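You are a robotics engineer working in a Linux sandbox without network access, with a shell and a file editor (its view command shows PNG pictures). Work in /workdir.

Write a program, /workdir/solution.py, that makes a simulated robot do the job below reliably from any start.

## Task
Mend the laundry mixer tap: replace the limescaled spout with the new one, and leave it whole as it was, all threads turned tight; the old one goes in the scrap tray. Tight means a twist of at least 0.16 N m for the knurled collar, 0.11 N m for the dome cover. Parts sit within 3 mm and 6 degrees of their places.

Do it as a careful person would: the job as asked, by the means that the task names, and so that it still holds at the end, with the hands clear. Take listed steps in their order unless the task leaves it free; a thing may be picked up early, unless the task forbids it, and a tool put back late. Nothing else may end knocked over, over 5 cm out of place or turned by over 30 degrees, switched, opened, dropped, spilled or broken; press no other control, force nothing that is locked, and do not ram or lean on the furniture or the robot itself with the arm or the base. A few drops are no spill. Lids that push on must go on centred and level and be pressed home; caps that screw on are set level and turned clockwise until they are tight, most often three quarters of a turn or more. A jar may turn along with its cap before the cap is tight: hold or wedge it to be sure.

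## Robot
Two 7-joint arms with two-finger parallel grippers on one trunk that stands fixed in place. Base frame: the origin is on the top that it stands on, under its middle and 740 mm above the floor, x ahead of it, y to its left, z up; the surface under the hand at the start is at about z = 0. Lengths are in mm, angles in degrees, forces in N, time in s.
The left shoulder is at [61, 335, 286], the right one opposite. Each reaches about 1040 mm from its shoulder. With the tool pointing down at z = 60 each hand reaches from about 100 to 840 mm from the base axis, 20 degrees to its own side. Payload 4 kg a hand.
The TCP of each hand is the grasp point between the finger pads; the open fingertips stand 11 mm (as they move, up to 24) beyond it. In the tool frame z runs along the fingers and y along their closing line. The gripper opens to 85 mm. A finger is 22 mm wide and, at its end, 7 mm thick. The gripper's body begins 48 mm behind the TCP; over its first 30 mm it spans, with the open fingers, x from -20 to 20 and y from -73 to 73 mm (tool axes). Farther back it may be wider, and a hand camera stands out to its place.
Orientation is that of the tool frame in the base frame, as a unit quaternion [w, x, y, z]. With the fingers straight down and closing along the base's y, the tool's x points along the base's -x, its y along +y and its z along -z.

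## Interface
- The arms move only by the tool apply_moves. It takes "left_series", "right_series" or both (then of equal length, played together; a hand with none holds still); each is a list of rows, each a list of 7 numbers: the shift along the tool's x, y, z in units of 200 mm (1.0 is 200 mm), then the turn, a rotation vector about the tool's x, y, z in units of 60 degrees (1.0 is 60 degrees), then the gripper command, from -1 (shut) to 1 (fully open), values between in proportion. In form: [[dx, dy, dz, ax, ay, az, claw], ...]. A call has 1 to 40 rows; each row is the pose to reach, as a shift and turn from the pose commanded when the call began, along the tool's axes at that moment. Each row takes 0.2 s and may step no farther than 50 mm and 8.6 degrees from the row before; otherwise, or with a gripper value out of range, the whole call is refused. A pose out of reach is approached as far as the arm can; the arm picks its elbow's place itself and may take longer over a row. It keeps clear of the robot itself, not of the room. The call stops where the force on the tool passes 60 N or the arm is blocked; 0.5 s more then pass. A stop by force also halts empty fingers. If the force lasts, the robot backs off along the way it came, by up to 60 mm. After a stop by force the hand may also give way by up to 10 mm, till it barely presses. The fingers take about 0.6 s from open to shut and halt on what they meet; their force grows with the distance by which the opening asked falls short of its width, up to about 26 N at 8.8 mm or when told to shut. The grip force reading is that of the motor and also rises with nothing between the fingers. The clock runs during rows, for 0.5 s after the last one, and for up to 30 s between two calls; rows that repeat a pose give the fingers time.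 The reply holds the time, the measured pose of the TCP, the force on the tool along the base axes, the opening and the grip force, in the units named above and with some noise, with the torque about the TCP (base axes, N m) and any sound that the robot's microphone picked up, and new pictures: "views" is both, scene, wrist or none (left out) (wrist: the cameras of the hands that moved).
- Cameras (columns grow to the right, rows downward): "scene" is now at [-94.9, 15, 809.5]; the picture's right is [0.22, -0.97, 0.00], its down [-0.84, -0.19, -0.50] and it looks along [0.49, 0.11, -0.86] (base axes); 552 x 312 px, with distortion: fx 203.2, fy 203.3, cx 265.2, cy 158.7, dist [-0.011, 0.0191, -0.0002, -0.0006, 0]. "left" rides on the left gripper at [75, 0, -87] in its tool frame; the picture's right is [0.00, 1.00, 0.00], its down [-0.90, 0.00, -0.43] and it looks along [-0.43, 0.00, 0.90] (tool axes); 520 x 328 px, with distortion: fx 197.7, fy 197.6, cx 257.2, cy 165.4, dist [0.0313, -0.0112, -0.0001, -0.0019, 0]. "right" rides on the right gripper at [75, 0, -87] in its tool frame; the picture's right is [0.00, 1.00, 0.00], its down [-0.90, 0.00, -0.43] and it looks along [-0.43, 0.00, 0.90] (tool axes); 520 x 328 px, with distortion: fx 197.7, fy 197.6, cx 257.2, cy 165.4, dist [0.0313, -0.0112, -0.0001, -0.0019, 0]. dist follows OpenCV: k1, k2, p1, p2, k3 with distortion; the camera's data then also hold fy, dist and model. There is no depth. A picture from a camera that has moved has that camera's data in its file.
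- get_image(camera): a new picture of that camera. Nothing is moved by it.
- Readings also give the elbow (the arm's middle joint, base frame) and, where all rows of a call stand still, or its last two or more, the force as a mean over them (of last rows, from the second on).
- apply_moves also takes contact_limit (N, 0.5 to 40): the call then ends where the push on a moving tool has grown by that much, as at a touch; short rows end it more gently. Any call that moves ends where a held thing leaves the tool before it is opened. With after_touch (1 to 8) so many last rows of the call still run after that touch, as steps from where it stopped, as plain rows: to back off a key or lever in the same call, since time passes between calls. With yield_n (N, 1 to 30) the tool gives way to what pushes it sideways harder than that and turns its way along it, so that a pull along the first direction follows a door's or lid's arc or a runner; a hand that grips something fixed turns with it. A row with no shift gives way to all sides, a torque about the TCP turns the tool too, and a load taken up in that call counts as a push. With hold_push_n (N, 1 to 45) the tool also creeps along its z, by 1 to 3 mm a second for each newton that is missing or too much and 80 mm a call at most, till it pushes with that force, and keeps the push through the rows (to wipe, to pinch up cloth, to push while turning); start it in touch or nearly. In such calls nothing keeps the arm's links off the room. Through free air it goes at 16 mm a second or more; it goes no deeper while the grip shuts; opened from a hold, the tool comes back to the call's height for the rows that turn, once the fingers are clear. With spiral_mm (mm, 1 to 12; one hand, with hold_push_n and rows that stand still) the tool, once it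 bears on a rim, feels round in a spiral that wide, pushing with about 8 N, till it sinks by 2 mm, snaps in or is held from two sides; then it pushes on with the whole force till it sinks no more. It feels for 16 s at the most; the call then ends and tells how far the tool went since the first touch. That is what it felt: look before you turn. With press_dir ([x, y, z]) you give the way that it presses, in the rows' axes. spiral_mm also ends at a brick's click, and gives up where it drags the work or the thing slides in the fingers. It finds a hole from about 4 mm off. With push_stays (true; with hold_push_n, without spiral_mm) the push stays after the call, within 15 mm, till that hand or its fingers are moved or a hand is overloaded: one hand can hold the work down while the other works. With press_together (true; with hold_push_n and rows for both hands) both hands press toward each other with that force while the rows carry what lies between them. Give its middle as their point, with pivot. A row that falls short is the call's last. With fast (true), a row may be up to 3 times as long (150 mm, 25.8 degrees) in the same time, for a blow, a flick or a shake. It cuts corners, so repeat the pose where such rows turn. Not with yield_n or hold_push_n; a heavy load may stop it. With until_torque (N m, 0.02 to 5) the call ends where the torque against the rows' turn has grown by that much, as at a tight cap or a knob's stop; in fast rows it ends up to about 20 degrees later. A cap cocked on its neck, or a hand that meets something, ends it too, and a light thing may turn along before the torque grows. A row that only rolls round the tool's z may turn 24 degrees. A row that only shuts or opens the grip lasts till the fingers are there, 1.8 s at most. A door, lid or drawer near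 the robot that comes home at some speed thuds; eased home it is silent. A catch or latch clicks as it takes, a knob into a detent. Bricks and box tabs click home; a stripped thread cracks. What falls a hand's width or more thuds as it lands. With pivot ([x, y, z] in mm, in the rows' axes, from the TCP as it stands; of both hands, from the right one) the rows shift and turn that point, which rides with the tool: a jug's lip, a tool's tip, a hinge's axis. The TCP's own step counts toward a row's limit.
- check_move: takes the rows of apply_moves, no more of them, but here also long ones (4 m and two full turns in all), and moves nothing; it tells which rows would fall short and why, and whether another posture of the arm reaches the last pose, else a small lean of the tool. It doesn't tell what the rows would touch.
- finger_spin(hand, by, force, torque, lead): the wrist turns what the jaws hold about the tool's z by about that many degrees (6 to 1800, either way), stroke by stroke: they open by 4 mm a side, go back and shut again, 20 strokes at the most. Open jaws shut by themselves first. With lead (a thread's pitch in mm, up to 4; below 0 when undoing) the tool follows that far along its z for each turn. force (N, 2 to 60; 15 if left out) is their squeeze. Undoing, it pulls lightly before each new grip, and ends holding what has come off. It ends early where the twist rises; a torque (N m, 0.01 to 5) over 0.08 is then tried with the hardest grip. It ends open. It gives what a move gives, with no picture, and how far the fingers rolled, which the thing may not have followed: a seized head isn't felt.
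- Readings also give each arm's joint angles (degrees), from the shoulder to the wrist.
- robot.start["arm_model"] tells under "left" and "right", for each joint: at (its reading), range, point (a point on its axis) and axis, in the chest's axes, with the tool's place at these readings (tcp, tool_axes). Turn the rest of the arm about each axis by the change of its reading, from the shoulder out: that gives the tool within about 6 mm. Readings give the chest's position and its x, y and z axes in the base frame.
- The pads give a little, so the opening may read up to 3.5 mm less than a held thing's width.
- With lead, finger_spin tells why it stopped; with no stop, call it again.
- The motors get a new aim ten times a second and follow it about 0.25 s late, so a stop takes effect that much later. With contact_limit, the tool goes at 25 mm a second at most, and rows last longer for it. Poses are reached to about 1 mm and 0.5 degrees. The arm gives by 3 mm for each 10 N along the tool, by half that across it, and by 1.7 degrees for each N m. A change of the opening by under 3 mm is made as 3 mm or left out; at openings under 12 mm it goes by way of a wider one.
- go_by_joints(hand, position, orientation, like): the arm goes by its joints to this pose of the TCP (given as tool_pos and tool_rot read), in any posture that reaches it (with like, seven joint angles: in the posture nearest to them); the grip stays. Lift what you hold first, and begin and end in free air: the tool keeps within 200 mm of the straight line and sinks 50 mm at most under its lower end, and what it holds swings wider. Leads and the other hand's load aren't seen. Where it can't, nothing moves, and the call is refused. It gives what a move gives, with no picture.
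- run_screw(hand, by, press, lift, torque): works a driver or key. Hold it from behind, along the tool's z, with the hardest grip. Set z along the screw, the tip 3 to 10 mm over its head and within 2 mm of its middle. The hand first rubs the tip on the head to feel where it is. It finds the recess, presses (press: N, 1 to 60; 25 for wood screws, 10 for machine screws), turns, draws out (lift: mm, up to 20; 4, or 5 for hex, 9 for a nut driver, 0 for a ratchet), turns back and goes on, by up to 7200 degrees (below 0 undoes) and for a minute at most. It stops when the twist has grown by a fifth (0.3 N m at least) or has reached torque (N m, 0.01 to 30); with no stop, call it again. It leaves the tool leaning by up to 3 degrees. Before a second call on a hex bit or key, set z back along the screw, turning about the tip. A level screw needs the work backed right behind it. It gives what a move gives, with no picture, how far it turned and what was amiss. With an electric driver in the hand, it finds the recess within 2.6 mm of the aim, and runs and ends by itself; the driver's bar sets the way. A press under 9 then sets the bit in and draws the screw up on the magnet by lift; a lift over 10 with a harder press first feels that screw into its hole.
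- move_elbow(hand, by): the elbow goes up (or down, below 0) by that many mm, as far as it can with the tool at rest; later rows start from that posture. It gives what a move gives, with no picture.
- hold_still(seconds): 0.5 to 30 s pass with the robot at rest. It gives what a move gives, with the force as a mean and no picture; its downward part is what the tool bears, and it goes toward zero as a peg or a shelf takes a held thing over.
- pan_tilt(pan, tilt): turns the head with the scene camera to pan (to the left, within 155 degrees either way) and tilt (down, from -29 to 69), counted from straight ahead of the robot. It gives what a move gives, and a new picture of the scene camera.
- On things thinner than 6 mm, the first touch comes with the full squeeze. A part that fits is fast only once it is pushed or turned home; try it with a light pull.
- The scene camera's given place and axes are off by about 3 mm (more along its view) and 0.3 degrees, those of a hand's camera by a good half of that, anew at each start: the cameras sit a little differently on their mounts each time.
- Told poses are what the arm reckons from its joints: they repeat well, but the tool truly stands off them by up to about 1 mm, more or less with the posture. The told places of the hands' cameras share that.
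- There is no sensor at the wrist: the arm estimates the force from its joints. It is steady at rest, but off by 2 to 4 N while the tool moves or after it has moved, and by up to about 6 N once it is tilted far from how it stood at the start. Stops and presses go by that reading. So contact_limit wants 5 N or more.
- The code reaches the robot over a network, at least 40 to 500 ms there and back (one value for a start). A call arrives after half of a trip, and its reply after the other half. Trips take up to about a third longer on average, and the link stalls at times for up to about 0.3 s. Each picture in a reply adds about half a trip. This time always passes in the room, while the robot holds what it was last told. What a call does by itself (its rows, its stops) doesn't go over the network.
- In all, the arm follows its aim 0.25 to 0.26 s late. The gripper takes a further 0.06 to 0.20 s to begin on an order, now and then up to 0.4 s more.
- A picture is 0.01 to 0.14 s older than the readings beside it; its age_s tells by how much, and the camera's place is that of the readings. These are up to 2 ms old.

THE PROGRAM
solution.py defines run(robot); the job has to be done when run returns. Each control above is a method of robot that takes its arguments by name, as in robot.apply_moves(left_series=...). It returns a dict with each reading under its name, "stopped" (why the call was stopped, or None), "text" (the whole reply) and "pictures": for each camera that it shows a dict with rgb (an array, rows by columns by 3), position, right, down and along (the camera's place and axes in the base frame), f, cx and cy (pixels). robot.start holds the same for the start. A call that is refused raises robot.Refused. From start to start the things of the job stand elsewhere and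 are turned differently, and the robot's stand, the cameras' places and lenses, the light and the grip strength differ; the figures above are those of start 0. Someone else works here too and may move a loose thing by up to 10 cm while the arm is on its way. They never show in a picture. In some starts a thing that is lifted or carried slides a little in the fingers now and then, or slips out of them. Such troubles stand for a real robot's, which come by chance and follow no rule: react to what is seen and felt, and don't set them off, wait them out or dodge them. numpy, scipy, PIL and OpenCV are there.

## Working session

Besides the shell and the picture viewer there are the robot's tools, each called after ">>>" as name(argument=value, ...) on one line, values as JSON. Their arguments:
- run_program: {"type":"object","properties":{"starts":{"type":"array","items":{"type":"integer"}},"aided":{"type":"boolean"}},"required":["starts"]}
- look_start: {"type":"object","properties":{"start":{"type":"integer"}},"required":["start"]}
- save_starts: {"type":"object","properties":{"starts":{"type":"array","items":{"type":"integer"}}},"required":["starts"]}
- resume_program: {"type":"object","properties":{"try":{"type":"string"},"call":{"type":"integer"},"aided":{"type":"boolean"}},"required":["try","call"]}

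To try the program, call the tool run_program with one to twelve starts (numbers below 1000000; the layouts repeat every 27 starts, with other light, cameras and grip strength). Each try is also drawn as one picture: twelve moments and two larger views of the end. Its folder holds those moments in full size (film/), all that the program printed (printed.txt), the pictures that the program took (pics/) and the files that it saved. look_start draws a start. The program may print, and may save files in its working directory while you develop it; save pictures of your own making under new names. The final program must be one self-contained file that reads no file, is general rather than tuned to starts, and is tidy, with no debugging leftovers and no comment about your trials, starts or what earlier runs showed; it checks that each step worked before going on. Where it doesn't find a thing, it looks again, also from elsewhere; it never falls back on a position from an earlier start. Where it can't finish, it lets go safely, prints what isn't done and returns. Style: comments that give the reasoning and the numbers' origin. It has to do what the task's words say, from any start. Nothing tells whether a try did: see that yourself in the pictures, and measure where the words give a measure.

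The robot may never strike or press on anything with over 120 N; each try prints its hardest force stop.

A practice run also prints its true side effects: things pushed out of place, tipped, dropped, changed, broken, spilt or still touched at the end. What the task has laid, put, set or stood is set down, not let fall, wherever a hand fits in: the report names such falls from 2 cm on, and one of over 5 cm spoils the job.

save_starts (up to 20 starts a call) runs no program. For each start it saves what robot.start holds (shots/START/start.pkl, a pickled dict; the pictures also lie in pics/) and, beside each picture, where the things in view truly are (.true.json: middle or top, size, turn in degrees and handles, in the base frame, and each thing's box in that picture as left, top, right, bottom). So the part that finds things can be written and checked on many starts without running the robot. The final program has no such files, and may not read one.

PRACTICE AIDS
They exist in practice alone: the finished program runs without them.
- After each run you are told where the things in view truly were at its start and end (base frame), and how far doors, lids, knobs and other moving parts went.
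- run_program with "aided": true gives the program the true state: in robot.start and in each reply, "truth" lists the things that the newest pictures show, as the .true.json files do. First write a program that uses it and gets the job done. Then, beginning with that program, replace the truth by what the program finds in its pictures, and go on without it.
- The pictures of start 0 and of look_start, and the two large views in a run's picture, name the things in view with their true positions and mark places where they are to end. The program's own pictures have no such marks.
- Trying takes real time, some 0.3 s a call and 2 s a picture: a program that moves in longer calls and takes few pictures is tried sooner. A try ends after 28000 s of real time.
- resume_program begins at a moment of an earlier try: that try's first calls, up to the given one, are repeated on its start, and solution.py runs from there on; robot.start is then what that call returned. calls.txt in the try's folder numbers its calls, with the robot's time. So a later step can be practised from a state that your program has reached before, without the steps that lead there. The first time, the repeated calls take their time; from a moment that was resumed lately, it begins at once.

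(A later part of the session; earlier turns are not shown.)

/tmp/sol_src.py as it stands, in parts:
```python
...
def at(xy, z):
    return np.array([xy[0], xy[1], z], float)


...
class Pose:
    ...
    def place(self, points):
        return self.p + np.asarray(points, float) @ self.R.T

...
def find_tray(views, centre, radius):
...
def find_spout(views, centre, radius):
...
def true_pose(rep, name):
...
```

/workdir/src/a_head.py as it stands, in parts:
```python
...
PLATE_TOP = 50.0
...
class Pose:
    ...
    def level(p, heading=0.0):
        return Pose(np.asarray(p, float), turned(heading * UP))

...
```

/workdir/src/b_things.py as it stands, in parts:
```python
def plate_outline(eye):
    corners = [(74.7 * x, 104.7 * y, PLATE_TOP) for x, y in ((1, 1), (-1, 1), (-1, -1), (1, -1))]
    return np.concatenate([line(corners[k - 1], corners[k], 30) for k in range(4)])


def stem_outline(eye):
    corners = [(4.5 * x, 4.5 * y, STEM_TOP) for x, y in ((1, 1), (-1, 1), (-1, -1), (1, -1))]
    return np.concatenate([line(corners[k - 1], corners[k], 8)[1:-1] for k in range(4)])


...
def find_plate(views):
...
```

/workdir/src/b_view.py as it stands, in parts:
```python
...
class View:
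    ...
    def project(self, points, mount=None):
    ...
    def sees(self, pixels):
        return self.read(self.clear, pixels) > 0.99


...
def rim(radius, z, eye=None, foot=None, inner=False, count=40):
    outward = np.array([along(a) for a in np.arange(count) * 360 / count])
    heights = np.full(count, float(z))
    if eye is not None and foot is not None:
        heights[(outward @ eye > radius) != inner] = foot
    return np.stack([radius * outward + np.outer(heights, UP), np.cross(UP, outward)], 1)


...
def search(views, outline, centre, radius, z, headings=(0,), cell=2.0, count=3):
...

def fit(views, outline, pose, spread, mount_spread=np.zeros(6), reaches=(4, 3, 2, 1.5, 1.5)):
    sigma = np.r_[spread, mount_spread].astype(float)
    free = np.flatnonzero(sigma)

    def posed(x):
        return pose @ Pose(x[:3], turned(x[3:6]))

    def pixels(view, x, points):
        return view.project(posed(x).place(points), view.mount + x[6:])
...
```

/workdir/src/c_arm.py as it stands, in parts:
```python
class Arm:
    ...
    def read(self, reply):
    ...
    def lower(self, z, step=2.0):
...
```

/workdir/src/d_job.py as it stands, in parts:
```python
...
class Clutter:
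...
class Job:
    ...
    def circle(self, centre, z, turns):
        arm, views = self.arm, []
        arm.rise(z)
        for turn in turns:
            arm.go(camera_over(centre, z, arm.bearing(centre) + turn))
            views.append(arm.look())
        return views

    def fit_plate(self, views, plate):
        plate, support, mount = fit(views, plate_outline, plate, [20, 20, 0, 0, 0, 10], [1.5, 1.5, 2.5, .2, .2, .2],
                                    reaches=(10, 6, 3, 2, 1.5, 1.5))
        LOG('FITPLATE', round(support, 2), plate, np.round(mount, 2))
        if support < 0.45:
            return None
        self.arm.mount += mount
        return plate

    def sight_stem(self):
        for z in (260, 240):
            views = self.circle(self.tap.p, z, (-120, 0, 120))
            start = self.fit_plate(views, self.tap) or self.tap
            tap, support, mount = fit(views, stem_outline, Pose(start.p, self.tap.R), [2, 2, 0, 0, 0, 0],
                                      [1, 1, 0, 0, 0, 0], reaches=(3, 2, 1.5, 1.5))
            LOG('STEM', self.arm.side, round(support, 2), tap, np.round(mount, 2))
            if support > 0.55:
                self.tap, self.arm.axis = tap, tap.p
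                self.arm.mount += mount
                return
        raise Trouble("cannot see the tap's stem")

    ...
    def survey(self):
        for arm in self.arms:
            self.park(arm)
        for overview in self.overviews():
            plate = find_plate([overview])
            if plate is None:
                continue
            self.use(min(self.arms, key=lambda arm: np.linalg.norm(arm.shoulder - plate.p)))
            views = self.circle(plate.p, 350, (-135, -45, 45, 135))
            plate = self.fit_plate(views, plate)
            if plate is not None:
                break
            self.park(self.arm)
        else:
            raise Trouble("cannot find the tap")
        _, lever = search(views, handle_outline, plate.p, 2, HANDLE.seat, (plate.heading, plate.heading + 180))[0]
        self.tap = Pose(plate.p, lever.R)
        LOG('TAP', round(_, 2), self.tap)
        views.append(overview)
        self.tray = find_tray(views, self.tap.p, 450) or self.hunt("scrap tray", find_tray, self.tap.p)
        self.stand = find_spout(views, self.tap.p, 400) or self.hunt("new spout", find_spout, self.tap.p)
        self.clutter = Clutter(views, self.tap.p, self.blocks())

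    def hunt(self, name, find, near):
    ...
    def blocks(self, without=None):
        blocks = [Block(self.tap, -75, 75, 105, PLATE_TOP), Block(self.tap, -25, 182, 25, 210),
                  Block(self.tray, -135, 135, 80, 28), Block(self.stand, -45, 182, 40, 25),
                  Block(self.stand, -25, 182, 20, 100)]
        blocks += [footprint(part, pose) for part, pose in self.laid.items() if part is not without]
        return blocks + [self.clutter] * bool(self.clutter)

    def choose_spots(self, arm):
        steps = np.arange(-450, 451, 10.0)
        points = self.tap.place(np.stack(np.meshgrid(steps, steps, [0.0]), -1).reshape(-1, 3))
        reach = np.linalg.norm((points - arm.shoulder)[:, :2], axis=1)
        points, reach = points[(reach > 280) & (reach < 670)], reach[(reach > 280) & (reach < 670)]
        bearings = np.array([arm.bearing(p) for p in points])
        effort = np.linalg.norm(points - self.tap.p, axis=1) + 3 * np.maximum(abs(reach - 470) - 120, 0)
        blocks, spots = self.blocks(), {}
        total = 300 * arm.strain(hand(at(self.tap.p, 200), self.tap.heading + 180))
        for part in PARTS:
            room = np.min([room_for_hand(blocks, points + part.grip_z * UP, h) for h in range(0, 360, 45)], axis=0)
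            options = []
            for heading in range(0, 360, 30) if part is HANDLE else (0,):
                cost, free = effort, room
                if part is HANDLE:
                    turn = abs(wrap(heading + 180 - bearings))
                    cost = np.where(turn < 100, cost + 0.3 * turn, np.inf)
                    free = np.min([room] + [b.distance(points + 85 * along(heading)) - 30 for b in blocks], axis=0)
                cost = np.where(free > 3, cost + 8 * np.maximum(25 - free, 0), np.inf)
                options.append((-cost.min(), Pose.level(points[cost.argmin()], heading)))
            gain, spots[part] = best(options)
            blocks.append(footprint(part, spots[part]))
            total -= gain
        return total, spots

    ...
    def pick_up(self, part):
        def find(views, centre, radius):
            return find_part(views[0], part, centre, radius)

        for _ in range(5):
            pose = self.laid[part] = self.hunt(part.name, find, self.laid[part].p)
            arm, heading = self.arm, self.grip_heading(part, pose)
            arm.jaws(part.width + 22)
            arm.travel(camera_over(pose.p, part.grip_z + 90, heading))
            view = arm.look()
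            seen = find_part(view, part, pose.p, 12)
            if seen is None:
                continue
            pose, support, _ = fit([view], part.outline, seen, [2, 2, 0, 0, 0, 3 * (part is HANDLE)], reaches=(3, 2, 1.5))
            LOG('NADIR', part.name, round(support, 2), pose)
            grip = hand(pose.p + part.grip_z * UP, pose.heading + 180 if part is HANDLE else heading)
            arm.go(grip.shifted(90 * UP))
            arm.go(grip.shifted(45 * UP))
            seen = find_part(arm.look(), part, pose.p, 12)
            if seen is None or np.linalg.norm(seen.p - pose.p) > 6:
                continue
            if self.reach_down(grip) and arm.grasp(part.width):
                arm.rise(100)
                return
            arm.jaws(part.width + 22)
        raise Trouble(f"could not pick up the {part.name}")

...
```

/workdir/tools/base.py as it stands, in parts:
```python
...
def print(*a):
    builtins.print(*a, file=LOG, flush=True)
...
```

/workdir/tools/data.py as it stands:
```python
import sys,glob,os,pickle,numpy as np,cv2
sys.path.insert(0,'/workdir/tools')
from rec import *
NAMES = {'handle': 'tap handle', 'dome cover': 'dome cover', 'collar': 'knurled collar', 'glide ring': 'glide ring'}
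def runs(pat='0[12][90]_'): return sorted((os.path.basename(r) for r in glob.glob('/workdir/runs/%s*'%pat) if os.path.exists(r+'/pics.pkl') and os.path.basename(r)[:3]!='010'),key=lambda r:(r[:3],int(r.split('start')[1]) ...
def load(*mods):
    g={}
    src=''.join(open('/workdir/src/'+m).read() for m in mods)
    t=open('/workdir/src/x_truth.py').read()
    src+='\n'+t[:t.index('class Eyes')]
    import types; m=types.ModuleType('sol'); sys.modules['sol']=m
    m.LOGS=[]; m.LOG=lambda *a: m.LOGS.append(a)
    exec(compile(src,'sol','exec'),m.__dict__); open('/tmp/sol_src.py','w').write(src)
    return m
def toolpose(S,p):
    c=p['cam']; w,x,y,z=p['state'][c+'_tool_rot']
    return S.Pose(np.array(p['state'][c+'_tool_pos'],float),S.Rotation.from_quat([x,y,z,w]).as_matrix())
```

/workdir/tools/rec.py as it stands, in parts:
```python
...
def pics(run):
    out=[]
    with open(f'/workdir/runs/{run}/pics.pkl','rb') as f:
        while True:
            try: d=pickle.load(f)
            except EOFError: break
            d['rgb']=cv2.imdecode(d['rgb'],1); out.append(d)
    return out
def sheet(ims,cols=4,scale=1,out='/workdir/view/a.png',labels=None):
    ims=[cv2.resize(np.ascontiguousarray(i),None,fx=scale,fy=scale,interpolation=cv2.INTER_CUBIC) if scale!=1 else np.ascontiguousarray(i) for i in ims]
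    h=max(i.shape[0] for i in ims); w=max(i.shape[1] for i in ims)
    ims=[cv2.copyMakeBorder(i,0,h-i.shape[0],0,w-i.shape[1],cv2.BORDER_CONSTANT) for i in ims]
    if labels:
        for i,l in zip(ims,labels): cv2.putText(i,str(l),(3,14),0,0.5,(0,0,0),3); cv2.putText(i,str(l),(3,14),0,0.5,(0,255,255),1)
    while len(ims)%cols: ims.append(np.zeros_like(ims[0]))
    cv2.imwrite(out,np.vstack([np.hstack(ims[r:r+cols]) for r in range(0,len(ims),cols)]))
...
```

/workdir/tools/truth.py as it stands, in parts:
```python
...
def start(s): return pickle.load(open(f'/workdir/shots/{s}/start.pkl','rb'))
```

View /workdir/view/a.png

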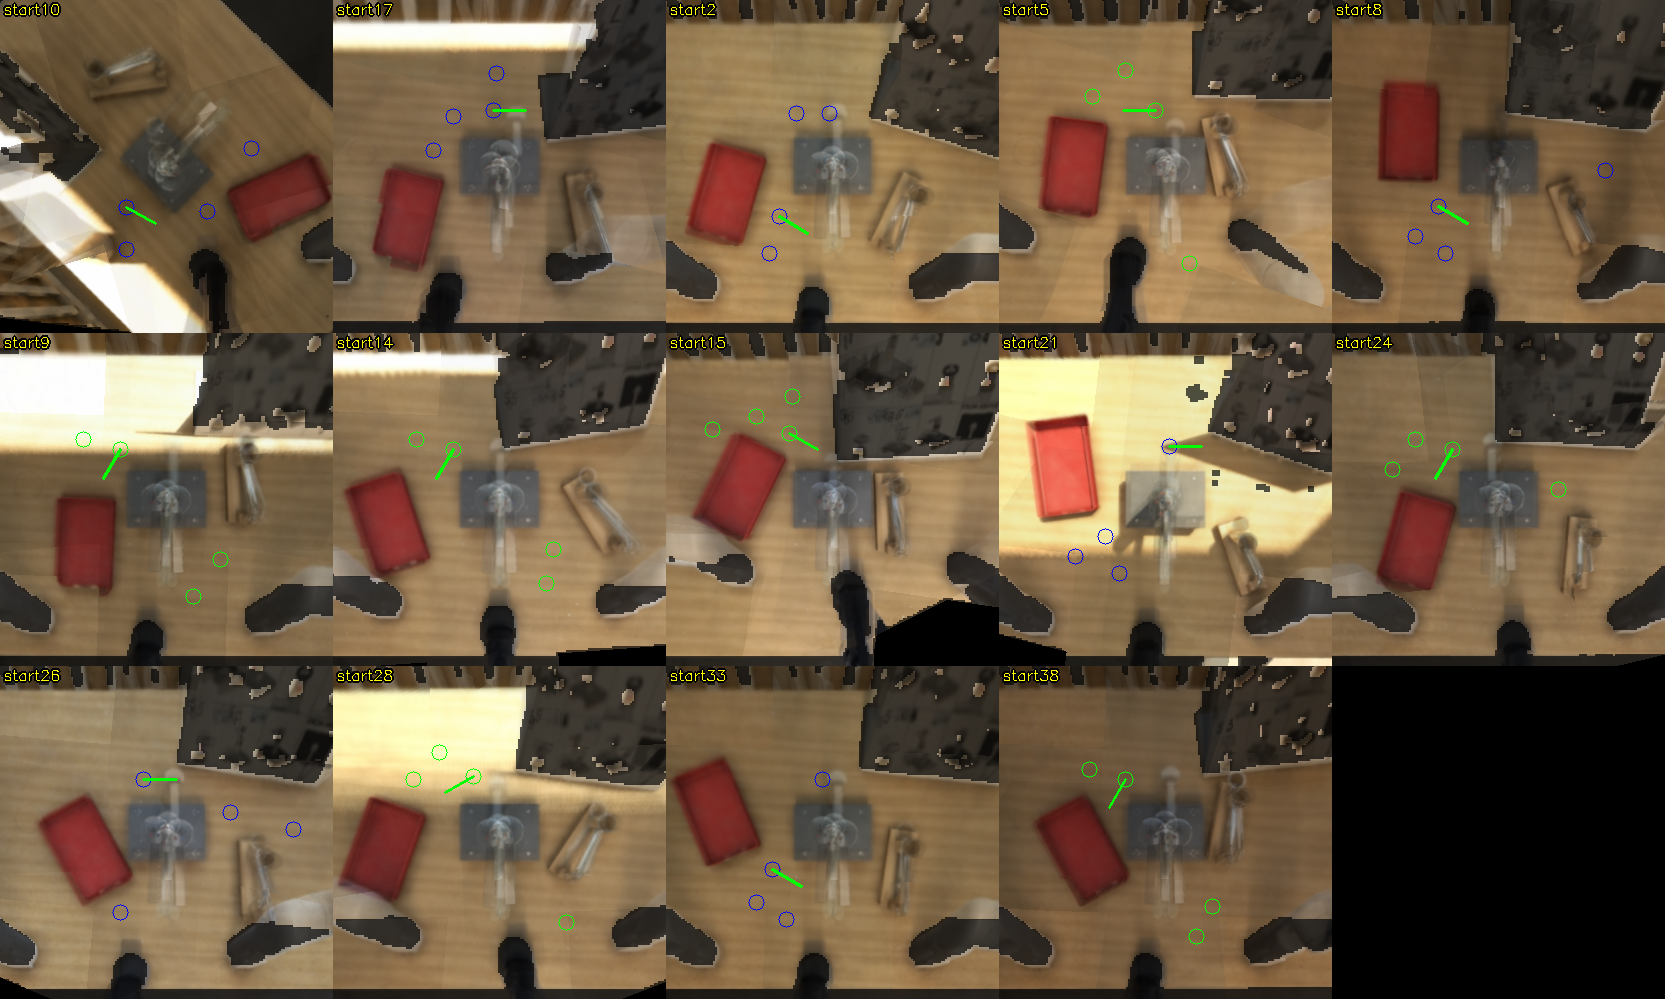

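```bash
cd /workdir && python - <<'EOF'
s=open('src/d_job.py').read()
s=s.replace('''        effort = np.linalg.norm(points - self.tap.p, axis=1) + 3 * np.maximum(abs(reach - 470) - 120, 0)
''','''        effort = (np.linalg.norm(points - self.tap.p, axis=1) + 3 * np.maximum(abs(reach - 470) - 120, 0)
                  + 3 * np.maximum(260 - np.linalg.norm(points, axis=1), 0))
''')
s=s.replace('''        views.append(overview)
        self.tray = find_tray(views, self.tap.p, 450) or self.hunt("scrap tray", find_tray, self.tap.p)
        self.stand = find_spout(views, self.tap.p, 400) or self.hunt("new spout", find_spout, self.tap.p)
        self.clutter = Clutter(views, self.tap.p, self.blocks())
''','''        self.tray = find_tray(views + [overview], self.tap.p, 450) or self.hunt("scrap tray", find_tray, self.tap.p)
        glimpse = find_spout(views, self.tap.p, 400) or find_spout([overview], self.tap.p, 400) or self.tap
        self.stand = self.hunt("new spout", find_spout, at(glimpse.place([50, 0, 0]), 0))
        self.clutter = Clutter(views + [overview], self.tap.p, self.blocks())
''')
open('src/d_job.py','w').write(s)
EOF
./mk; cat ev
```

```text
cat: ev: No such file or directory
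```

>>> run_program(starts=[8,10,15,21], aided=true)

```text
start 8: the program ran to its end; ended at 708 s after 405 calls; force stops 0; side effects: none; picture: runs/023_start8/film.png
truly, at the start (base frame, mm): new spout middle [257.0, -271.0, 59.0], turned -69.0 degrees; glide ring middle [419.0, -50.0, 134.0], turned -90.0 degrees; knurled collar middle [420.0, -50.0, 145.0], turned -90.0 degrees; dome cover middle [420.0, -50.0, 160.0], turned -90.0 degrees; tap handle middle [382.0, -50.0, 190.0], turned -90.0 degrees; limescaled spout middle [341.0, -50.0, 117.0], turned -90.0 degrees; mixer scrap top [514.0, 207.0, 4.0], turned -91.0 degrees; spout stand middle [267.0, -268.0, 24.0], turned -69.0 degrees
truly, at the end (base frame, mm): new spout middle [342.0, -53.0, 118.0], turned -89.0 degrees; glide ring middle [420.0, -50.0, 135.0], turned -121.0 degrees; knurled collar middle [420.0, -50.0, 145.0], turned 24.0 degrees; dome cover middle [420.0, -50.0, 160.0], turned 31.0 degrees; tap handle middle [382.0, -50.0, 190.0], turned -90.0 degrees; limescaled spout middle [509.0, 205.0, 31.0], turned -93.0 degrees; mixer scrap top [514.0, 207.0, 4.0], turned -91.0 degrees; spout stand middle [267.0, -268.0, 24.0], turned -69.0 degrees

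start 10: the program ran to its end; ended at 295 s after 131 calls; force stops 0; side effects: mixer collar is still touched; picture: runs/023_start10/film.png
truly, at the start (base frame, mm): new spout middle [559.0, 226.0, 59.0], turned 8.0 degrees; glide ring middle [305.0, 120.0, 134.0], turned 45.0 degrees; knurled collar middle [304.0, 120.0, 145.0], turned 45.0 degrees; dome cover middle [304.0, 120.0, 160.0], turned 45.0 degrees; tap handle middle [331.0, 93.0, 190.0], turned 45.0 degrees; limescaled spout middle [360.0, 65.0, 117.0], turned 45.0 degrees; mixer scrap top [211.0, -211.0, 4.0], turned 25.0 degrees
truly, at the end (base frame, mm): new spout middle [559.0, 226.0, 59.0], turned 8.0 degrees; glide ring middle [304.0, 120.0, 135.0], turned 47.0 degrees; knurled collar middle [142.0, 208.0, 215.0], turned 27.0 degrees; dome cover middle [359.0, -134.0, 9.0], turned -42.0 degrees; tap handle middle [163.0, 207.0, 20.0], turned -30.0 degrees; limescaled spout middle [361.0, 66.0, 117.0], turned 47.0 degrees; mixer scrap top [211.0, -211.0, 4.0], turned 25.0 degrees; leaflet middle [431.0, 526.0, 133.0], turned 45.0 degrees
TROUBLE Trouble('the right arm did not arrive: out of reach')

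start 15: the program ran to its end; ended at 111 s after 51 calls; force stops 0; side effects: none; picture: runs/023_start15/film.png
truly, at the start (base frame, mm): new spout middle [222.0, -115.0, 59.0], turned -89.0 degrees; glide ring middle [269.0, 50.0, 134.0], turned -90.0 degrees; knurled collar middle [270.0, 50.0, 145.0], turned -90.0 degrees; dome cover middle [270.0, 50.0, 160.0], turned -90.0 degrees; tap handle middle [232.0, 50.0, 190.0], turned -90.0 degrees; limescaled spout middle [191.0, 50.0, 117.0], turned -90.0 degrees; mixer scrap top [306.0, 315.0, 4.0], turned -117.0 degrees; leaflet middle [485.0, -173.0, 133.0], turned -87.0 degrees; spout stand middle [233.0, -114.0, 24.0], turned -89.0 degrees
truly, at the end (base frame, mm): new spout middle [222.0, -115.0, 59.0], turned -89.0 degrees; glide ring middle [269.0, 50.0, 134.0], turned -90.0 degrees; knurled collar middle [270.0, 50.0, 145.0], turned -90.0 degrees; dome cover middle [270.0, 50.0, 160.0], turned -90.0 degrees; tap handle middle [458.0, 144.0, 20.0], turned -31.0 degrees; limescaled spout middle [191.0, 50.0, 117.0], turned -90.0 degrees; mixer scrap top [306.0, 315.0, 4.0], turned -117.0 degrees; spout stand middle [233.0, -114.0, 24.0], turned -89.0 degrees; leaflet middle [485.0, -173.0, 133.0], turned -87.0 degrees; scrap tray middle [306.0, 315.0, 14.0], turned -117.0 degrees
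TROUBLE Trouble("cannot see the tap's stem")

start 21: the program ran to its end; ended at 165 s after 85 calls; force stops 0; side effects: none; picture: runs/023_start21/film.png
truly, at the start (base frame, mm): new spout middle [239.0, -275.0, 59.0], turned -72.0 degrees; glide ring middle [419.0, -50.0, 134.0], turned -90.0 degrees; knurled collar middle [420.0, -50.0, 145.0], turned -90.0 degrees; dome cover middle [420.0, -50.0, 160.0], turned -90.0 degrees; tap handle middle [382.0, -50.0, 190.0], turned -90.0 degrees; limescaled spout middle [341.0, -50.0, 117.0], turned -90.0 degrees; mixer scrap top [512.0, 244.0, 4.0], turned -82.0 degrees; scrap tray middle [512.0, 244.0, 14.0], turned -82.0 degrees
truly, at the end (base frame, mm): new spout middle [239.0, -275.0, 59.0], turned -72.0 degrees; glide ring middle [419.0, -50.0, 134.0], turned -90.0 degrees; knurled collar middle [420.0, -50.0, 145.0], turned -90.0 degrees; dome cover middle [209.0, 163.0, 9.0], turned 8.0 degrees; tap handle middle [580.0, -99.0, 20.0], turned 0.0 degrees; limescaled spout middle [341.0, -50.0, 117.0], turned -90.0 degrees; mixer scrap top [512.0, 244.0, 4.0], turned -82.0 degrees; scrap tray middle [512.0, 244.0, 14.0], turned -82.0 degrees
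TROUBLE Dropped('it slipped out of the fingers')
```

```bash
cd /workdir && cat tools/ev; for s in 8 15; do echo == $s; grep -v '^#' runs/023_start$s/log.txt | cut -c1-220; done; echo == 10; tail -12 runs/023_start10/log.txt | cut -c1-330; grep SPOTS runs/023_start10/log.txt; echo == 21; tail -14 runs/023_start21/log.txt | cut -c1-400
```

```text
#!/bin/bash
# events of a run
grep -v '^#' /workdir/runs/$1/log.txt | cut -c1-${2:-170}
== 8
TRUE dome cover (420.0 -50.0 151.0 h-180.0)
TRUE tap handle (420.0 -50.0 170.5 h-180.0)
TRUE new spout (329.8 -243.0 20.0 h-159.0)
TRUE mixer scrap (514.0 207.0 0.0 h179.0)
PLATE 0.6 (415.0 -50.0 0.0 h0.0)
FITPLATE 0.85 (418.9 -50.4 0.0 h-0.0) [ 0.15  0.06 -5.18  0.08  0.01  0.  ]
TAP 0.65 (418.9 -50.4 0.0 h180.0)
TRAY 0.99 (514.9 209.6 4.0 h177.0)
SPOUT 0.68 (331.4 -242.9 20.0 h-160.0)
SPOUT 0.83 (329.4 -245.0 20.0 h-160.0)
SPOTS right 1386 {'handle': (298.9 129.6 0.0 h-120.0), 'dome cover': (198.9 179.6 0.0 h0.0), 'collar': (408.7 -370.4 0.0 h0.0), 'glide ring': (398.7 -470.4 0.0 h0.0)}
LAID handle 1.1
FITPLATE 0.84 (418.7 -50.3 0.0 h179.9) [ 0.24  0.   -0.28 -0.02 -0.01 -0.01]
STEM right 0.97 (418.9 -50.3 0.0 h180.0) [ 0.25 -0.08  0.    0.    0.    0.  ]
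LAID dome cover -0.5
LAID collar -0.4
LAID glide ring -0.1
PLAN left 0 0.63 (592.7 205.5 13.0 h177.0)
FITPLATE 0.81 (419.5 -52.1 0.0 h-179.8) [ 0.79 -0.09 -4.2   0.04  0.08  0.04]
STEM left 0.96 (419.7 -51.5 0.0 h180.0) [-0.09  0.04  0.    0.    0.    0.  ]
TRAY 0.69 (514.9 205.6 4.0 h177.0)
TRAYZ -5.1
PLAN left 0 1.11 (419.7 -51.5 78.5 h180.0)
SPOUT 0.79 (329.4 -245.0 20.0 h-160.0)
NEW 0.83 (329.2 -245.4 20.0 h-160.2)
SPOUT 0.78 (329.2 -245.4 20.0 h-160.0)
NEW 0.77 (329.9 -245.3 20.0 h-159.9)
SLEEVE 0.88 [-0.7 -0.6 -3.7]
SLEEVE 0.76 [-0.8 -0.3 -2.8]
TRUE new spout [ -0.   -0.3 180. ] turn 2.0 tilt 0
SEAT -0.5 [-0.6  1.1 -0.6]
FIND glide ring 0.68 (400.2 -470.4 0.0 h0.0)
FIND glide ring 0.77 (398.7 -470.4 0.0 h0.0)
NADIR glide ring 0.88 (398.7 -470.2 0.0 h0.0)
FIND glide ring 0.81 (398.7 -470.2 0.0 h0.0)
TRUE glide ring [ -1.   0. 198.] turn 1.0 tilt 0
SEAT 0.3 [ 2.3 -0.9  3.6]
FIND collar 0.66 (407.2 -370.4 0.0 h0.0)
FIND collar 0.59 (408.7 -370.4 0.0 h0.0)
NADIR collar 0.93 (408.3 -370.1 0.0 h0.0)
FIND collar 0.49 (408.3 -370.1 0.0 h0.0)
TRUE collar [ -1.   1. 198.] turn 115.0 tilt 0
SEAT -0.4 [ 3.8 -0.3  3.2]
TIGHT collar 9 [0.   0.75] 114
FIND dome cover 0.62 (198.9 181.1 0.0 h0.0)
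FIND dome cover 0.72 (198.9 181.1 0.0 h0.0)
NADIR dome cover 0.54 (199.1 181.8 0.0 h0.0)
FIND dome cover 0.55 (199.1 178.8 0.0 h0.0)
TRUE dome cover [ -1.  -1. 198.] turn 121.0 tilt 0
SEAT 1.0 [1.5 1.  0.8]
TIGHT dome cover 5 [0.   0.71] -2
TURN 0.6 0.6
TRUE new spout [ 0.7 -1.6 80.4] turn 1.0 tilt 1
FIND handle 0.57 (298.9 131.1 0.0 h-120.0)
FIND handle 0.73 (298.9 131.1 0.0 h-120.0)
NADIR handle 0.77 (298.6 130.9 0.0 h-119.0)
FIND handle 0.66 (298.6 130.9 0.0 h-120.0)
TRUE handle [ -1.   -1.  198.5] turn 0.0 tilt 0
SEAT 0.6 [ 0.9 -0.1  1. ]
SNAP [-2.1  0.  21.8] 222.6 [418.8 -49.9 221.2] True
== 15
TRUE dome cover (270.0 50.0 151.0 h-180.0)
TRUE tap handle (270.0 50.0 170.5 h-180.0)
TRUE new spout (300.0 -113.6 20.0 h-179.0)
TRUE mixer scrap (306.0 315.0 0.0 h153.0)
PLATE 0.56 (265.0 40.0 0.0 h0.0)
FITPLATE 0.54 (270.4 44.8 0.0 h0.7) [-1.04 -4.34 11.21  0.33 -0.11 -0.05]
TAP 0.36 (270.4 44.8 0.0 h-179.3)
TRAY 0.96 (302.4 308.8 4.0 h153.0)
SPOUT 0.68 (300.4 -105.2 20.0 h-176.0)
SPOUT 0.76 (303.0 -111.2 20.0 h-176.0)
SPOTS left 1611 {'handle': (478.8 177.4 0.0 h-120.0), 'dome cover': (527.5 278.0 0.0 h0.0), 'collar': (455.9 407.1 0.0 h0.0), 'glide ring': (234.3 -265.7 0.0 h0.0)}
LAID handle 0.7
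FITPLATE 0.66 (267.4 45.6 0.0 h-179.4) [ 1.55  0.49  1.45 -0.09  0.1   0.05]
STEM left 0.37 (265.9 45.1 0.0 h-179.3) [ 0.04 -0.64  0.    0.    0.    0.  ]
FITPLATE 0.63 (267.7 46.0 0.0 h-179.4) [ 0.23  0.43 -1.38 -0.03 -0.02 -0.01]
STEM left 0.36 (266.1 45.5 0.0 h-179.3) [-0.21 -0.27  0.    0.    0.    0.  ]
TROUBLE Trouble("cannot see the tap's stem")
[('new spout', [222.0, -115.0, 59.0], -89.0, 0), ('glide ring', [269.0, 50.0, 134.0], -90.0, 1), ('knurled collar', [270.0, 50.0, 145.0], -90.0, 0), ('dome cover', [270.0, 50.0, 160.0], -90.0, 0), ('tap handle', [458.0, 
[('new spout', [222.0, -115.0, 59.0], -89.0, 0), ('glide ring', [269.0, 50.0, 134.0], -90.0, 1), ('knurled collar', [270.0, 50.0, 145.0], -90.0, 0), ('dome cover', [270.0, 50.0, 160.0], -90.0, 0), ('tap handle', [458.0, 
[('new spout', [222.0, -115.0, 59.0], -89.0, 0), ('glide ring', [269.0, 50.0, 134.0], -90.0, 1), ('knurled collar', [270.0, 50.0, 145.0], -90.0, 0), ('dome cover', [270.0, 50.0, 160.0], -90.0, 0), ('tap handle', [458.0, 
== 10
#124 t283 r move<unscrew<take_off<do p 304.2 120.4 166.2 h 122.1 tl -0.2 -0.1 F -1.7 0.9 0.9 Mz -0.03 w 46.0 g 38 J 48 37 -22 84 15 62 49
#125 t284 r move<unscrew<take_off<do p 304.4 120.2 167.8 h 122.1 tl -0.2 -0.1 F -1.6 1.6 0.3 Mz -0.11 w 46.0 g 38 J 48 37 -22 84 14 62 49
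#126 t288 r move<take_off<do p 305.4 120.3 232.8 h 121.8 tl -0.1 -0.1 F -0.2 0.0 0.8 Mz -0.12 w 46.0 g 38 J 48 33 -23 78 13 72 50
#127 t291 r move<go<travel<lay_down p 142.2 208.7 232.3 h 101.4 tl -0.2 -0.0 F -0.7 2.2 0.8 Mz 0.01 w 46.0 g 37 J 71 37 -19 70 11 75 12 right hand out of reach, approached as far as the arm can: row 8 (row 8: the arm would meet the other arm; short by 13.0 mm and 1.0 degrees)
TROUBLE Trouble('the right arm did not arrive: out of reach')
#128 t294 r  p 142.9 208.5 232.2 h 101.4 tl 0.0 0.0 F -0.2 1.5 0.7 Mz -0.01 w 46.0 g 38 J 71 37 -19 70 12 75 12
#129 pic scene 
[('new spout', [559.0, 226.0, 59.0], 8.0, 0), ('glide ring', [304.0, 120.0, 135.0], 47.0, 1), ('knurled collar', [142.0, 208.0, 215.0], 27.0, 0), ('dome cover', [359.0, -134.0, 9.0], -42.0, 0), ('tap handle', [163.0, 207.0, 20.0], -30.0, 0), ('limescaled spout', [361.0, 66.0, 117.0], 47.0, 1), ('mixer scrap', None, 25.0, None), 
#130 pic left 
[('new spout', [559.0, 226.0, 59.0], 8.0, 0), ('glide ring', [304.0, 120.0, 135.0], 47.0, 1), ('knurled collar', [142.0, 208.0, 215.0], 27.0, 0), ('dome cover', [359.0, -134.0, 9.0], -42.0, 0), ('tap handle', [163.0, 207.0, 20.0], -30.0, 0), ('limescaled spout', [361.0, 66.0, 117.0], 47.0, 1), ('mixer scrap', None, 25.0, None), 
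#131 pic right 
[('new spout', [559.0, 226.0, 59.0], 8.0, 0), ('glide ring', [304.0, 120.0, 135.0], 47.0, 1), ('knurled collar', [142.0, 208.0, 215.0], 27.0, 0), ('dome cover', [359.0, -134.0, 9.0], -42.0, 0), ('tap handle', [163.0, 207.0, 20.0], -30.0, 0), ('limescaled spout', [361.0, 66.0, 117.0], 47.0, 1), ('mixer scrap', None, 25.0, None), 
SPOTS right 1277 {'handle': (183.0 240.3 0.0 h-120.0), 'dome cover': (359.5 -134.6 0.0 h0.0), 'collar': (55.8 254.6 0.0 h0.0), 'glide ring': (458.5 -177.1 0.0 h0.0)}
== 21
#76 t151 r move<unscrew<take_off<do p 420.3 -50.4 176.5 h -21.7 tl 0.0 0.1 F 0.1 0.4 1.1 Mz 0.13 w 61.6 g 0 J 38 27 -0 96 0 56 -59
#77 t153 r jaws<grasp<unscrew<take_off p 420.7 -50.2 177.9 h -21.6 tl 0.2 0.1 F 0.9 3.0 2.9 Mz -0.01 w 46.9 g 39 J 38 27 -0 96 0 56 -59
#78 t155 r move<unscrew<take_off<do p 420.5 -50.6 177.9 h 98.4 tl 0.1 0.1 F 0.9 2.5 1.4 Mz 0.06 w 46.9 g 40 J 18 31 -30 95 18 59 45
#79 t156 r move<unscrew<take_off<do p 420.5 -50.4 179.7 h 98.2 tl 0.2 0.1 F 1.2 1.1 -0.2 Mz -0.07 w 46.9 g 39 J 18 31 -30 95 18 59 45
#80 t159 r move<take_off<do p 419.9 -50.5 233.1 h 98.3 tl 0.2 0.1 F 0.8 1.1 -0.3 Mz -0.10 w 46.5 g 39 J 17 27 -32 90 15 67 47
#81 t162 r move<go<travel<lay_down p 317.0 118.7 231.5 h 64.0 tl -0.1 -0.3 F 0.3 -0.5 0.1 Mz 0.08 w 0.0 g 28 J 47 34 -23 77 13 72 -6 heard: thud stopped in row 9 (right hand): the held thing left the tool; the commanded pose is now the measured one
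TROUBLE Dropped('it slipped out of the fingers')
#82 t164 r  p 316.9 118.7 231.6 h 64.1 tl -0.1 -0.2 F 1.2 0.3 0.7 Mz 0.09 w 0.0 g 32 J 47 34 -23 77 13 72 -6
#83 pic scene 
[('new spout', [239.0, -275.0, 59.0], -72.0, 0), ('glide ring', [419.0, -50.0, 134.0], -90.0, 1), ('knurled collar', [420.0, -50.0, 145.0], -90.0, 0), ('dome cover', [209.0, 163.0, 9.0], 8.0, 180), ('tap handle', [580.0, -99.0, 20.0], 0.0, 0), ('limescaled spout', [341.0, -50.0, 117.0], -90.0, 1), ('mixer scrap', None, -82.0, None), ('scrap tray', [512.0, 244.0, 14.0], -82.0, 0)]
#84 pic left 
[('new spout', [239.0, -275.0, 59.0], -72.0, 0), ('glide ring', [419.0, -50.0, 134.0], -90.0, 1), ('knurled collar', [420.0, -50.0, 145.0], -90.0, 0), ('dome cover', [209.0, 163.0, 9.0], 8.0, 180), ('tap handle', [580.0, -99.0, 20.0], 0.0, 0), ('limescaled spout', [341.0, -50.0, 117.0], -90.0, 1), ('mixer scrap', None, -82.0, None), ('scrap tray', [512.0, 244.0, 14.0], -82.0, 0)]
#85 pic right 
[('new spout', [239.0, -275.0, 59.0], -72.0, 0), ('glide ring', [419.0, -50.0, 134.0], -90.0, 1), ('knurled collar', [420.0, -50.0, 145.0], -90.0, 0), ('dome cover', [209.0, 163.0, 9.0], 8.0, 180), ('tap handle', [580.0, -99.0, 20.0], 0.0, 0), ('limescaled spout', [341.0, -50.0, 117.0], -90.0, 1), ('mixer scrap', None, -82.0, None), ('scrap tray', [512.0, 244.0, 14.0], -82.0, 0)]
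```

```bash
cd /workdir && cat > /tmp/t11.py <<'EOF'
import sys,time; sys.path.insert(0,'/workdir/tools')
from data import *
S=load('a_head.py','b_view.py','b_things.py')
r='023_start15'; ps=pics(r)
ims=[]
for p in ps[1:5]:
    v=S.View(p,85); im=cv2.resize(p['rgb'][:,:,::-1],None,fx=2,fy=2,interpolation=cv2.INTER_CUBIC)
    for P,m,c in ((S.Pose.level([265,40,0],0),np.zeros(6),(255,0,0)),(S.Pose.level([270.4,44.8,0],0.7),np.array([-1.04,-4.34,11.21,.33,-.11,-.05]),(0,255,0))):
        for u in v.project(P.place(S.plate_outline(None)[:,0]),m): cv2.circle(im,tuple(int(round(a*2+.5)) for a in u),1,c,-1)
    ims.append(im[:400,200:840])
ims.append(cv2.resize(ps[-3]['rgb'][:,:,::-1],None,fx=1.15,fy=1.15))
q=pics('023_start21'); ims.append(cv2.resize(q[-1]['rgb'][:,:,::-1],None,fx=1.2,fy=1.2))
sheet(ims,3)
EOF
python /tmp/t11.py
```

```text
(no output)
```

View /workdir/view/a.png

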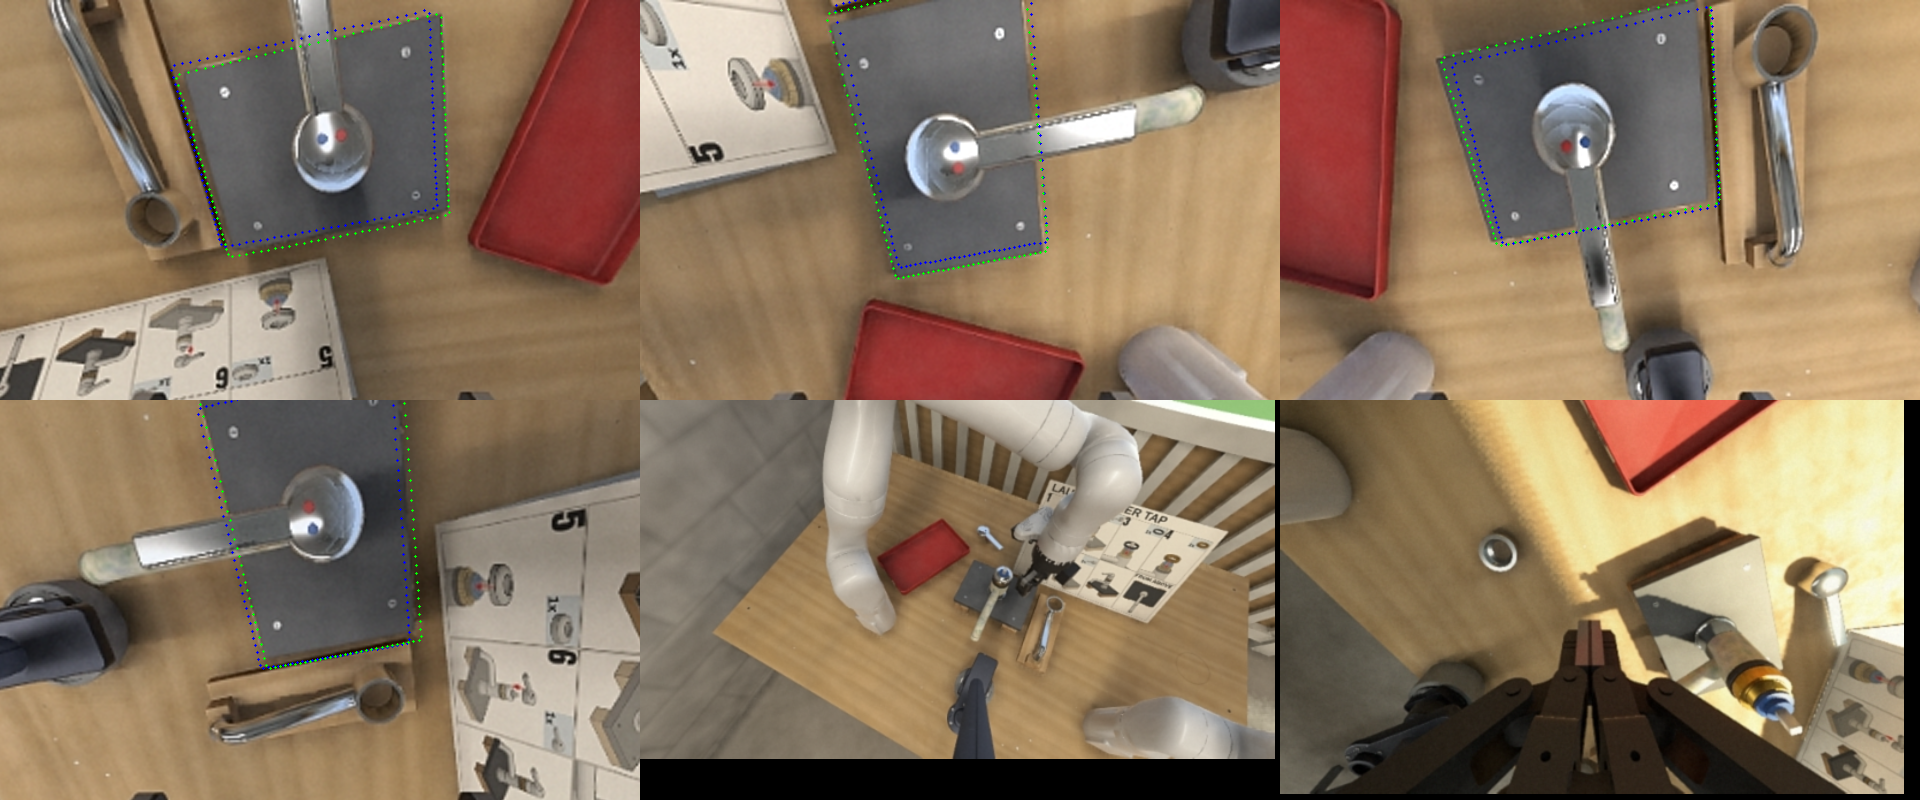

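```bash
cd /workdir && cat > /tmp/t12.py <<'EOF'
import sys,time; sys.path.insert(0,'/workdir/tools')
from data import *
S=load('a_head.py','b_view.py','b_things.py')
M=pickle.load(open('/tmp/mounts.pkl','rb'))
g=np.stack(np.meshgrid(np.arange(-80,80.01,0.25),np.arange(-110,110.01,0.25),[0.0],indexing='ij'),-1)[:,:,0]
acc=0;n=0
for r in runs():
    st=pickle.load(open(f'/workdir/runs/{r}/start.pkl','rb'))
    tap=S.Pose(S.at(S.true_pose(st,'dome cover').p,0),S.true_pose(st,'tap handle').R)
    for p in pics(r):
        if 'calibrate' not in p['where']: continue
        v=S.View(p,85,M[r,p['cam']]); u=v.project(tap.place(g+[0,0,50.5])); s=v.sees(u)
        acc=acc+v.read(v.plain[...,0].copy(),u)*s; n=n+s
a=acc/np.maximum(n,1)
for sx in (-1,1):
    for sy in (-1,1):
        m=(abs(g[...,0]-sx*52)<14)&(abs(g[...,1]-sy*82)<14); w=np.maximum(a-np.median(a[m])-8,0)*m
        c=(g*w[...,None]).sum((0,1))/w.sum(); rr=np.linalg.norm(g-c,axis=-1); print(c.round(2),[round(a[abs(rr-x)<.25].mean()) for x in np.arange(0.25,7,.5)])
EOF
python /tmp/t12.py
```

```text
[-55.14 -74.84   0.  ] [123, 123, 122, 120, 118, 115, 111, 107, 103, 99, 96, 94, 92, 91]
[-55.24  75.49   0.  ] [143, 143, 141, 139, 135, 131, 125, 119, 113, 108, 104, 101, 99, 98]
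[ 55.2  -74.72   0.  ] [145, 145, 143, 140, 136, 130, 124, 117, 111, 105, 100, 97, 94, 93]
[55.02 75.6   0.  ] [180, 179, 177, 173, 167, 160, 152, 143, 134, 127, 121, 116, 113, 111]
```

```bash
cd /workdir && python - <<'EOF'
s=open('src/b_things.py').read()
s=s.replace('''def stem_outline(eye):''','''def screwed_plate_outline(eye):
    screws = [rim(3.7, PLATE_TOP + 0.5, count=12) + [[x, y, 0], [0, 0, 0]] for x in (-55, 55) for y in (-75, 75)]
    return np.concatenate([plate_outline(eye), *screws])


def stem_outline(eye):''')
open('src/b_things.py','w').write(s)
s=open('src/d_job.py').read()
s=s.replace('''        plate, support, mount = fit(views, plate_outline, plate, [20, 20, 0, 0, 0, 10], [1.5, 1.5, 2.5, .2, .2, .2],
                                    reaches=(10, 6, 3, 2, 1.5, 1.5))
''','''        _, plate = search(views, screwed_plate_outline, plate.p, 25, 0, plate.heading + np.arange(-6, 7), cell=1.5)[0]
        plate, support, mount = fit(views, screwed_plate_outline, plate, [2, 2, 0, 0, 0, 1], [1.5, 1.5, 2.5, .2, .2, .2])
''')
s=s.replace('''            start = self.fit_plate(views, self.tap) or self.tap
            tap, support, mount = fit(views, stem_outline, Pose(start.p, self.tap.R), [2, 2, 0, 0, 0, 0],
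                                      [1, 1, 0, 0, 0, 0], reaches=(3, 2, 1.5, 1.5))
''','''            self.fit_plate(views, self.tap)
            _, tap = search(views, stem_outline, self.tap.p, 6, 0, [self.tap.heading], cell=0.75)[0]
            tap, support, mount = fit(views, stem_outline, tap, [1, 1, 0, 0, 0, 0], [1, 1, 0, 0, 0, 0])
''')
s=s.replace(", reaches=(3, 2, 1.5))",")")
s=s.replace('''        points, reach = points[(reach > 280) & (reach < 670)], reach[(reach > 280) & (reach < 670)]
''','''        within = (reach > 280) & (reach < 670) & (points[:, 0] > 100)
        points, reach = points[within], reach[within]
''')
s=s.replace('''                  + 3 * np.maximum(260 - np.linalg.norm(points, axis=1), 0))
''','''                  + 3 * np.maximum(260 - np.linalg.norm(points, axis=1), 0)
                  + 6 * np.maximum(300 - np.linalg.norm(points - at(arm.shoulder * [1, -1, 1], 0), axis=1), 0))
''')
open('src/d_job.py','w').write(s)
s=open('src/b_view.py').read()
s=s.replace("reaches=(4, 3, 2, 1.5, 1.5)","reaches=(3, 2, 1.5, 1.5)")
open('src/b_view.py','w').write(s)
EOF
cat > /tmp/t13.py <<'EOF'
import sys,time; sys.path.insert(0,'/workdir/tools')
from data import *
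S=load('a_head.py','b_view.py','b_things.py','c_arm.py','d_job.py')
class R: pass
for r in runs()+runs('023_'):
    ps=pics(r); st=pickle.load(open(f'/workdir/runs/{r}/start.pkl','rb')); rb=R(); rb.start=st
    j=S.Job(rb); j.arm=j.arms[0]; tap=S.Pose(S.at(S.true_pose(st,'dome cover').p,0),S.true_pose(st,'tap handle').R)
    vs=[S.View(p,85,j.arm.mount) for p in ps[1:5]]
    t=time.time(); P0=S.find_plate([S.View(ps[0])]); P=j.fit_plate(vs,P0)
    print(r,'%.1fs'%(time.time()-t),np.round(P0.p-tap.p)[:2],np.round(P.p-tap.p,1)[:2],round((P.heading-tap.heading+90)%180-90,1),S.LOGS[-1][1],S.LOGS[-1][3])
EOF
python /tmp/t13.py
```

```text
019_start10 0.3s [-4. -5.] [ 0.7 -0.8] -0.0 0.81 [-0.87  0.45  0.2  -0.16 -0.08 -0.03]
019_start17 0.3s [5. 0.] [-0.3 -0.2] 0.0 0.82 [ 0.53 -1.34 -1.26  0.08 -0.04 -0.02]
020_start2 0.3s [0. 0.] [ 0.5 -0.1] -0.1 0.84 [-1.08 -0.18 -1.26 -0.01 -0.02 -0.01]
020_start5 0.3s [-5.  0.] [ 1.1 -0.9] -0.0 0.84 [-0.61  0.52  3.64  0.05  0.    0.01]
020_start8 0.3s [-5.  0.] [-1.1 -0.1] -0.0 0.87 [ 0.71  0.83 -4.84  0.23 -0.02 -0.02]
020_start9 0.3s [ 0. -5.] [0.5 0.3] 0.1 0.83 [ 0.31  0.    1.    0.03 -0.01 -0.01]
020_start14 0.3s [5. 0.] [0.6 0.1] 0.2 0.8 [-0.64  0.41  3.36  0.02  0.05  0.04]
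020_start15 0.4s [ -5. -10.] [0.3 0.3] 0.4 0.85 [ 0.2  -0.18  1.34  0.02  0.03  0.02]
020_start21 0.3s [-5. -5.] [ 0.3 -0.3] -0.1 0.75 [-0.36  0.32  1.71 -0.17  0.01  0.  ]
020_start24 0.3s [5. 5.] [-0.2 -0.7] -0.1 0.83 [-0.18  0.05  0.87 -0.1  -0.01 -0.01]
020_start26 0.3s [0. 0.] [ 0.1 -0.4] 0.1 0.81 [ 0.76 -0.58 -1.84  0.19 -0.02 -0.01]
020_start28 0.4s [-5. -5.] [ 0.6 -0.5] -0.1 0.83 [-1.37  1.11  3.01 -0.1  -0.04 -0.01]
020_start33 0.3s [0. 5.] [-0.3 -0.7] 0.1 0.79 [ 1.39  0.5  -1.97 -0.08 -0.01 -0.01]
020_start38 0.4s [5. 0.] [0.3 0.6] -0.1 0.83 [-0.06 -1.26 -3.74  0.2  -0.15 -0.08]
023_start8 0.3s [-5.  0.] [-1.2 -0.4] -0.0 0.87 [ 0.24 -0.03 -4.98  0.08  0.01  0.  ]
023_start10 0.3s [-4. -5.] [-0.8  0. ] -0.1 0.81 [ 0.06 -0.73  1.33  0.05  0.   -0.  ]
023_start15 0.3s [ -5. -10.] [0.5 0.4] 0.4 0.84 [ 0.46 -0.12  1.46  0.01  0.02  0.02]
023_start21 0.3s [-5. -5.] [ 0.4 -0.2] -0.1 0.75 [-0.15  0.69  2.02 -0.12 -0.   -0.01]
```

```bash
cd /workdir && ./mk; cat > tools/sm <<'EOF'
#!/usr/bin/env python
# summary of a batch
import sys,glob,re
for r in sorted(glob.glob('/workdir/runs/%s_*'%sys.argv[1]),key=lambda r:int(r.split('start')[1])):
    L=[l.rstrip() for l in open(r+'/log.txt')]; E=[l for l in L if not l.startswith('#')]
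    g=lambda k,i:[l.split()[i] for l in E if l.startswith(k+' ')]
    num=lambda k:[float(re.findall(r'-?\d+\.\d+',l)[0]) for l in E if l.startswith(k+' ') and re.findall(r'-?\d+\.\d+',l)]
    mn=lambda k:'%s %.2f'%(k.lower(),min(num(k))) if num(k) else ''
    print(r.split('/')[-1],' '.join(mn(k) for k in ('PLATE','FITPLATE','TAP','STEM','TRAY','SPOUT','NEW','SLEEVE','FIND','NADIR')),'nfind',len(num('FIND')))
    print('    laid',num('LAID'),'tray',num('TRAYZ'),'seat',num('SEAT'),'turn',g('TURN',2),'snap',g('SNAP',-1),'|',' | '.join(l[6:] for l in E if l.startswith('TIGHT')))
    for l in E:
        if l.startswith(('TROUBLE','DROP','RETRY')): print('    ',l[:200])
    for l in L:
        if 'thud' in l or 'crack' in l or 'blocked' in l or '60 N' in l: print('    ',re.sub(r' tl .* J( -?\d+){7}','',l)[:220])
EOF
chmod +x tools/sm
```

```text
(no output)
```

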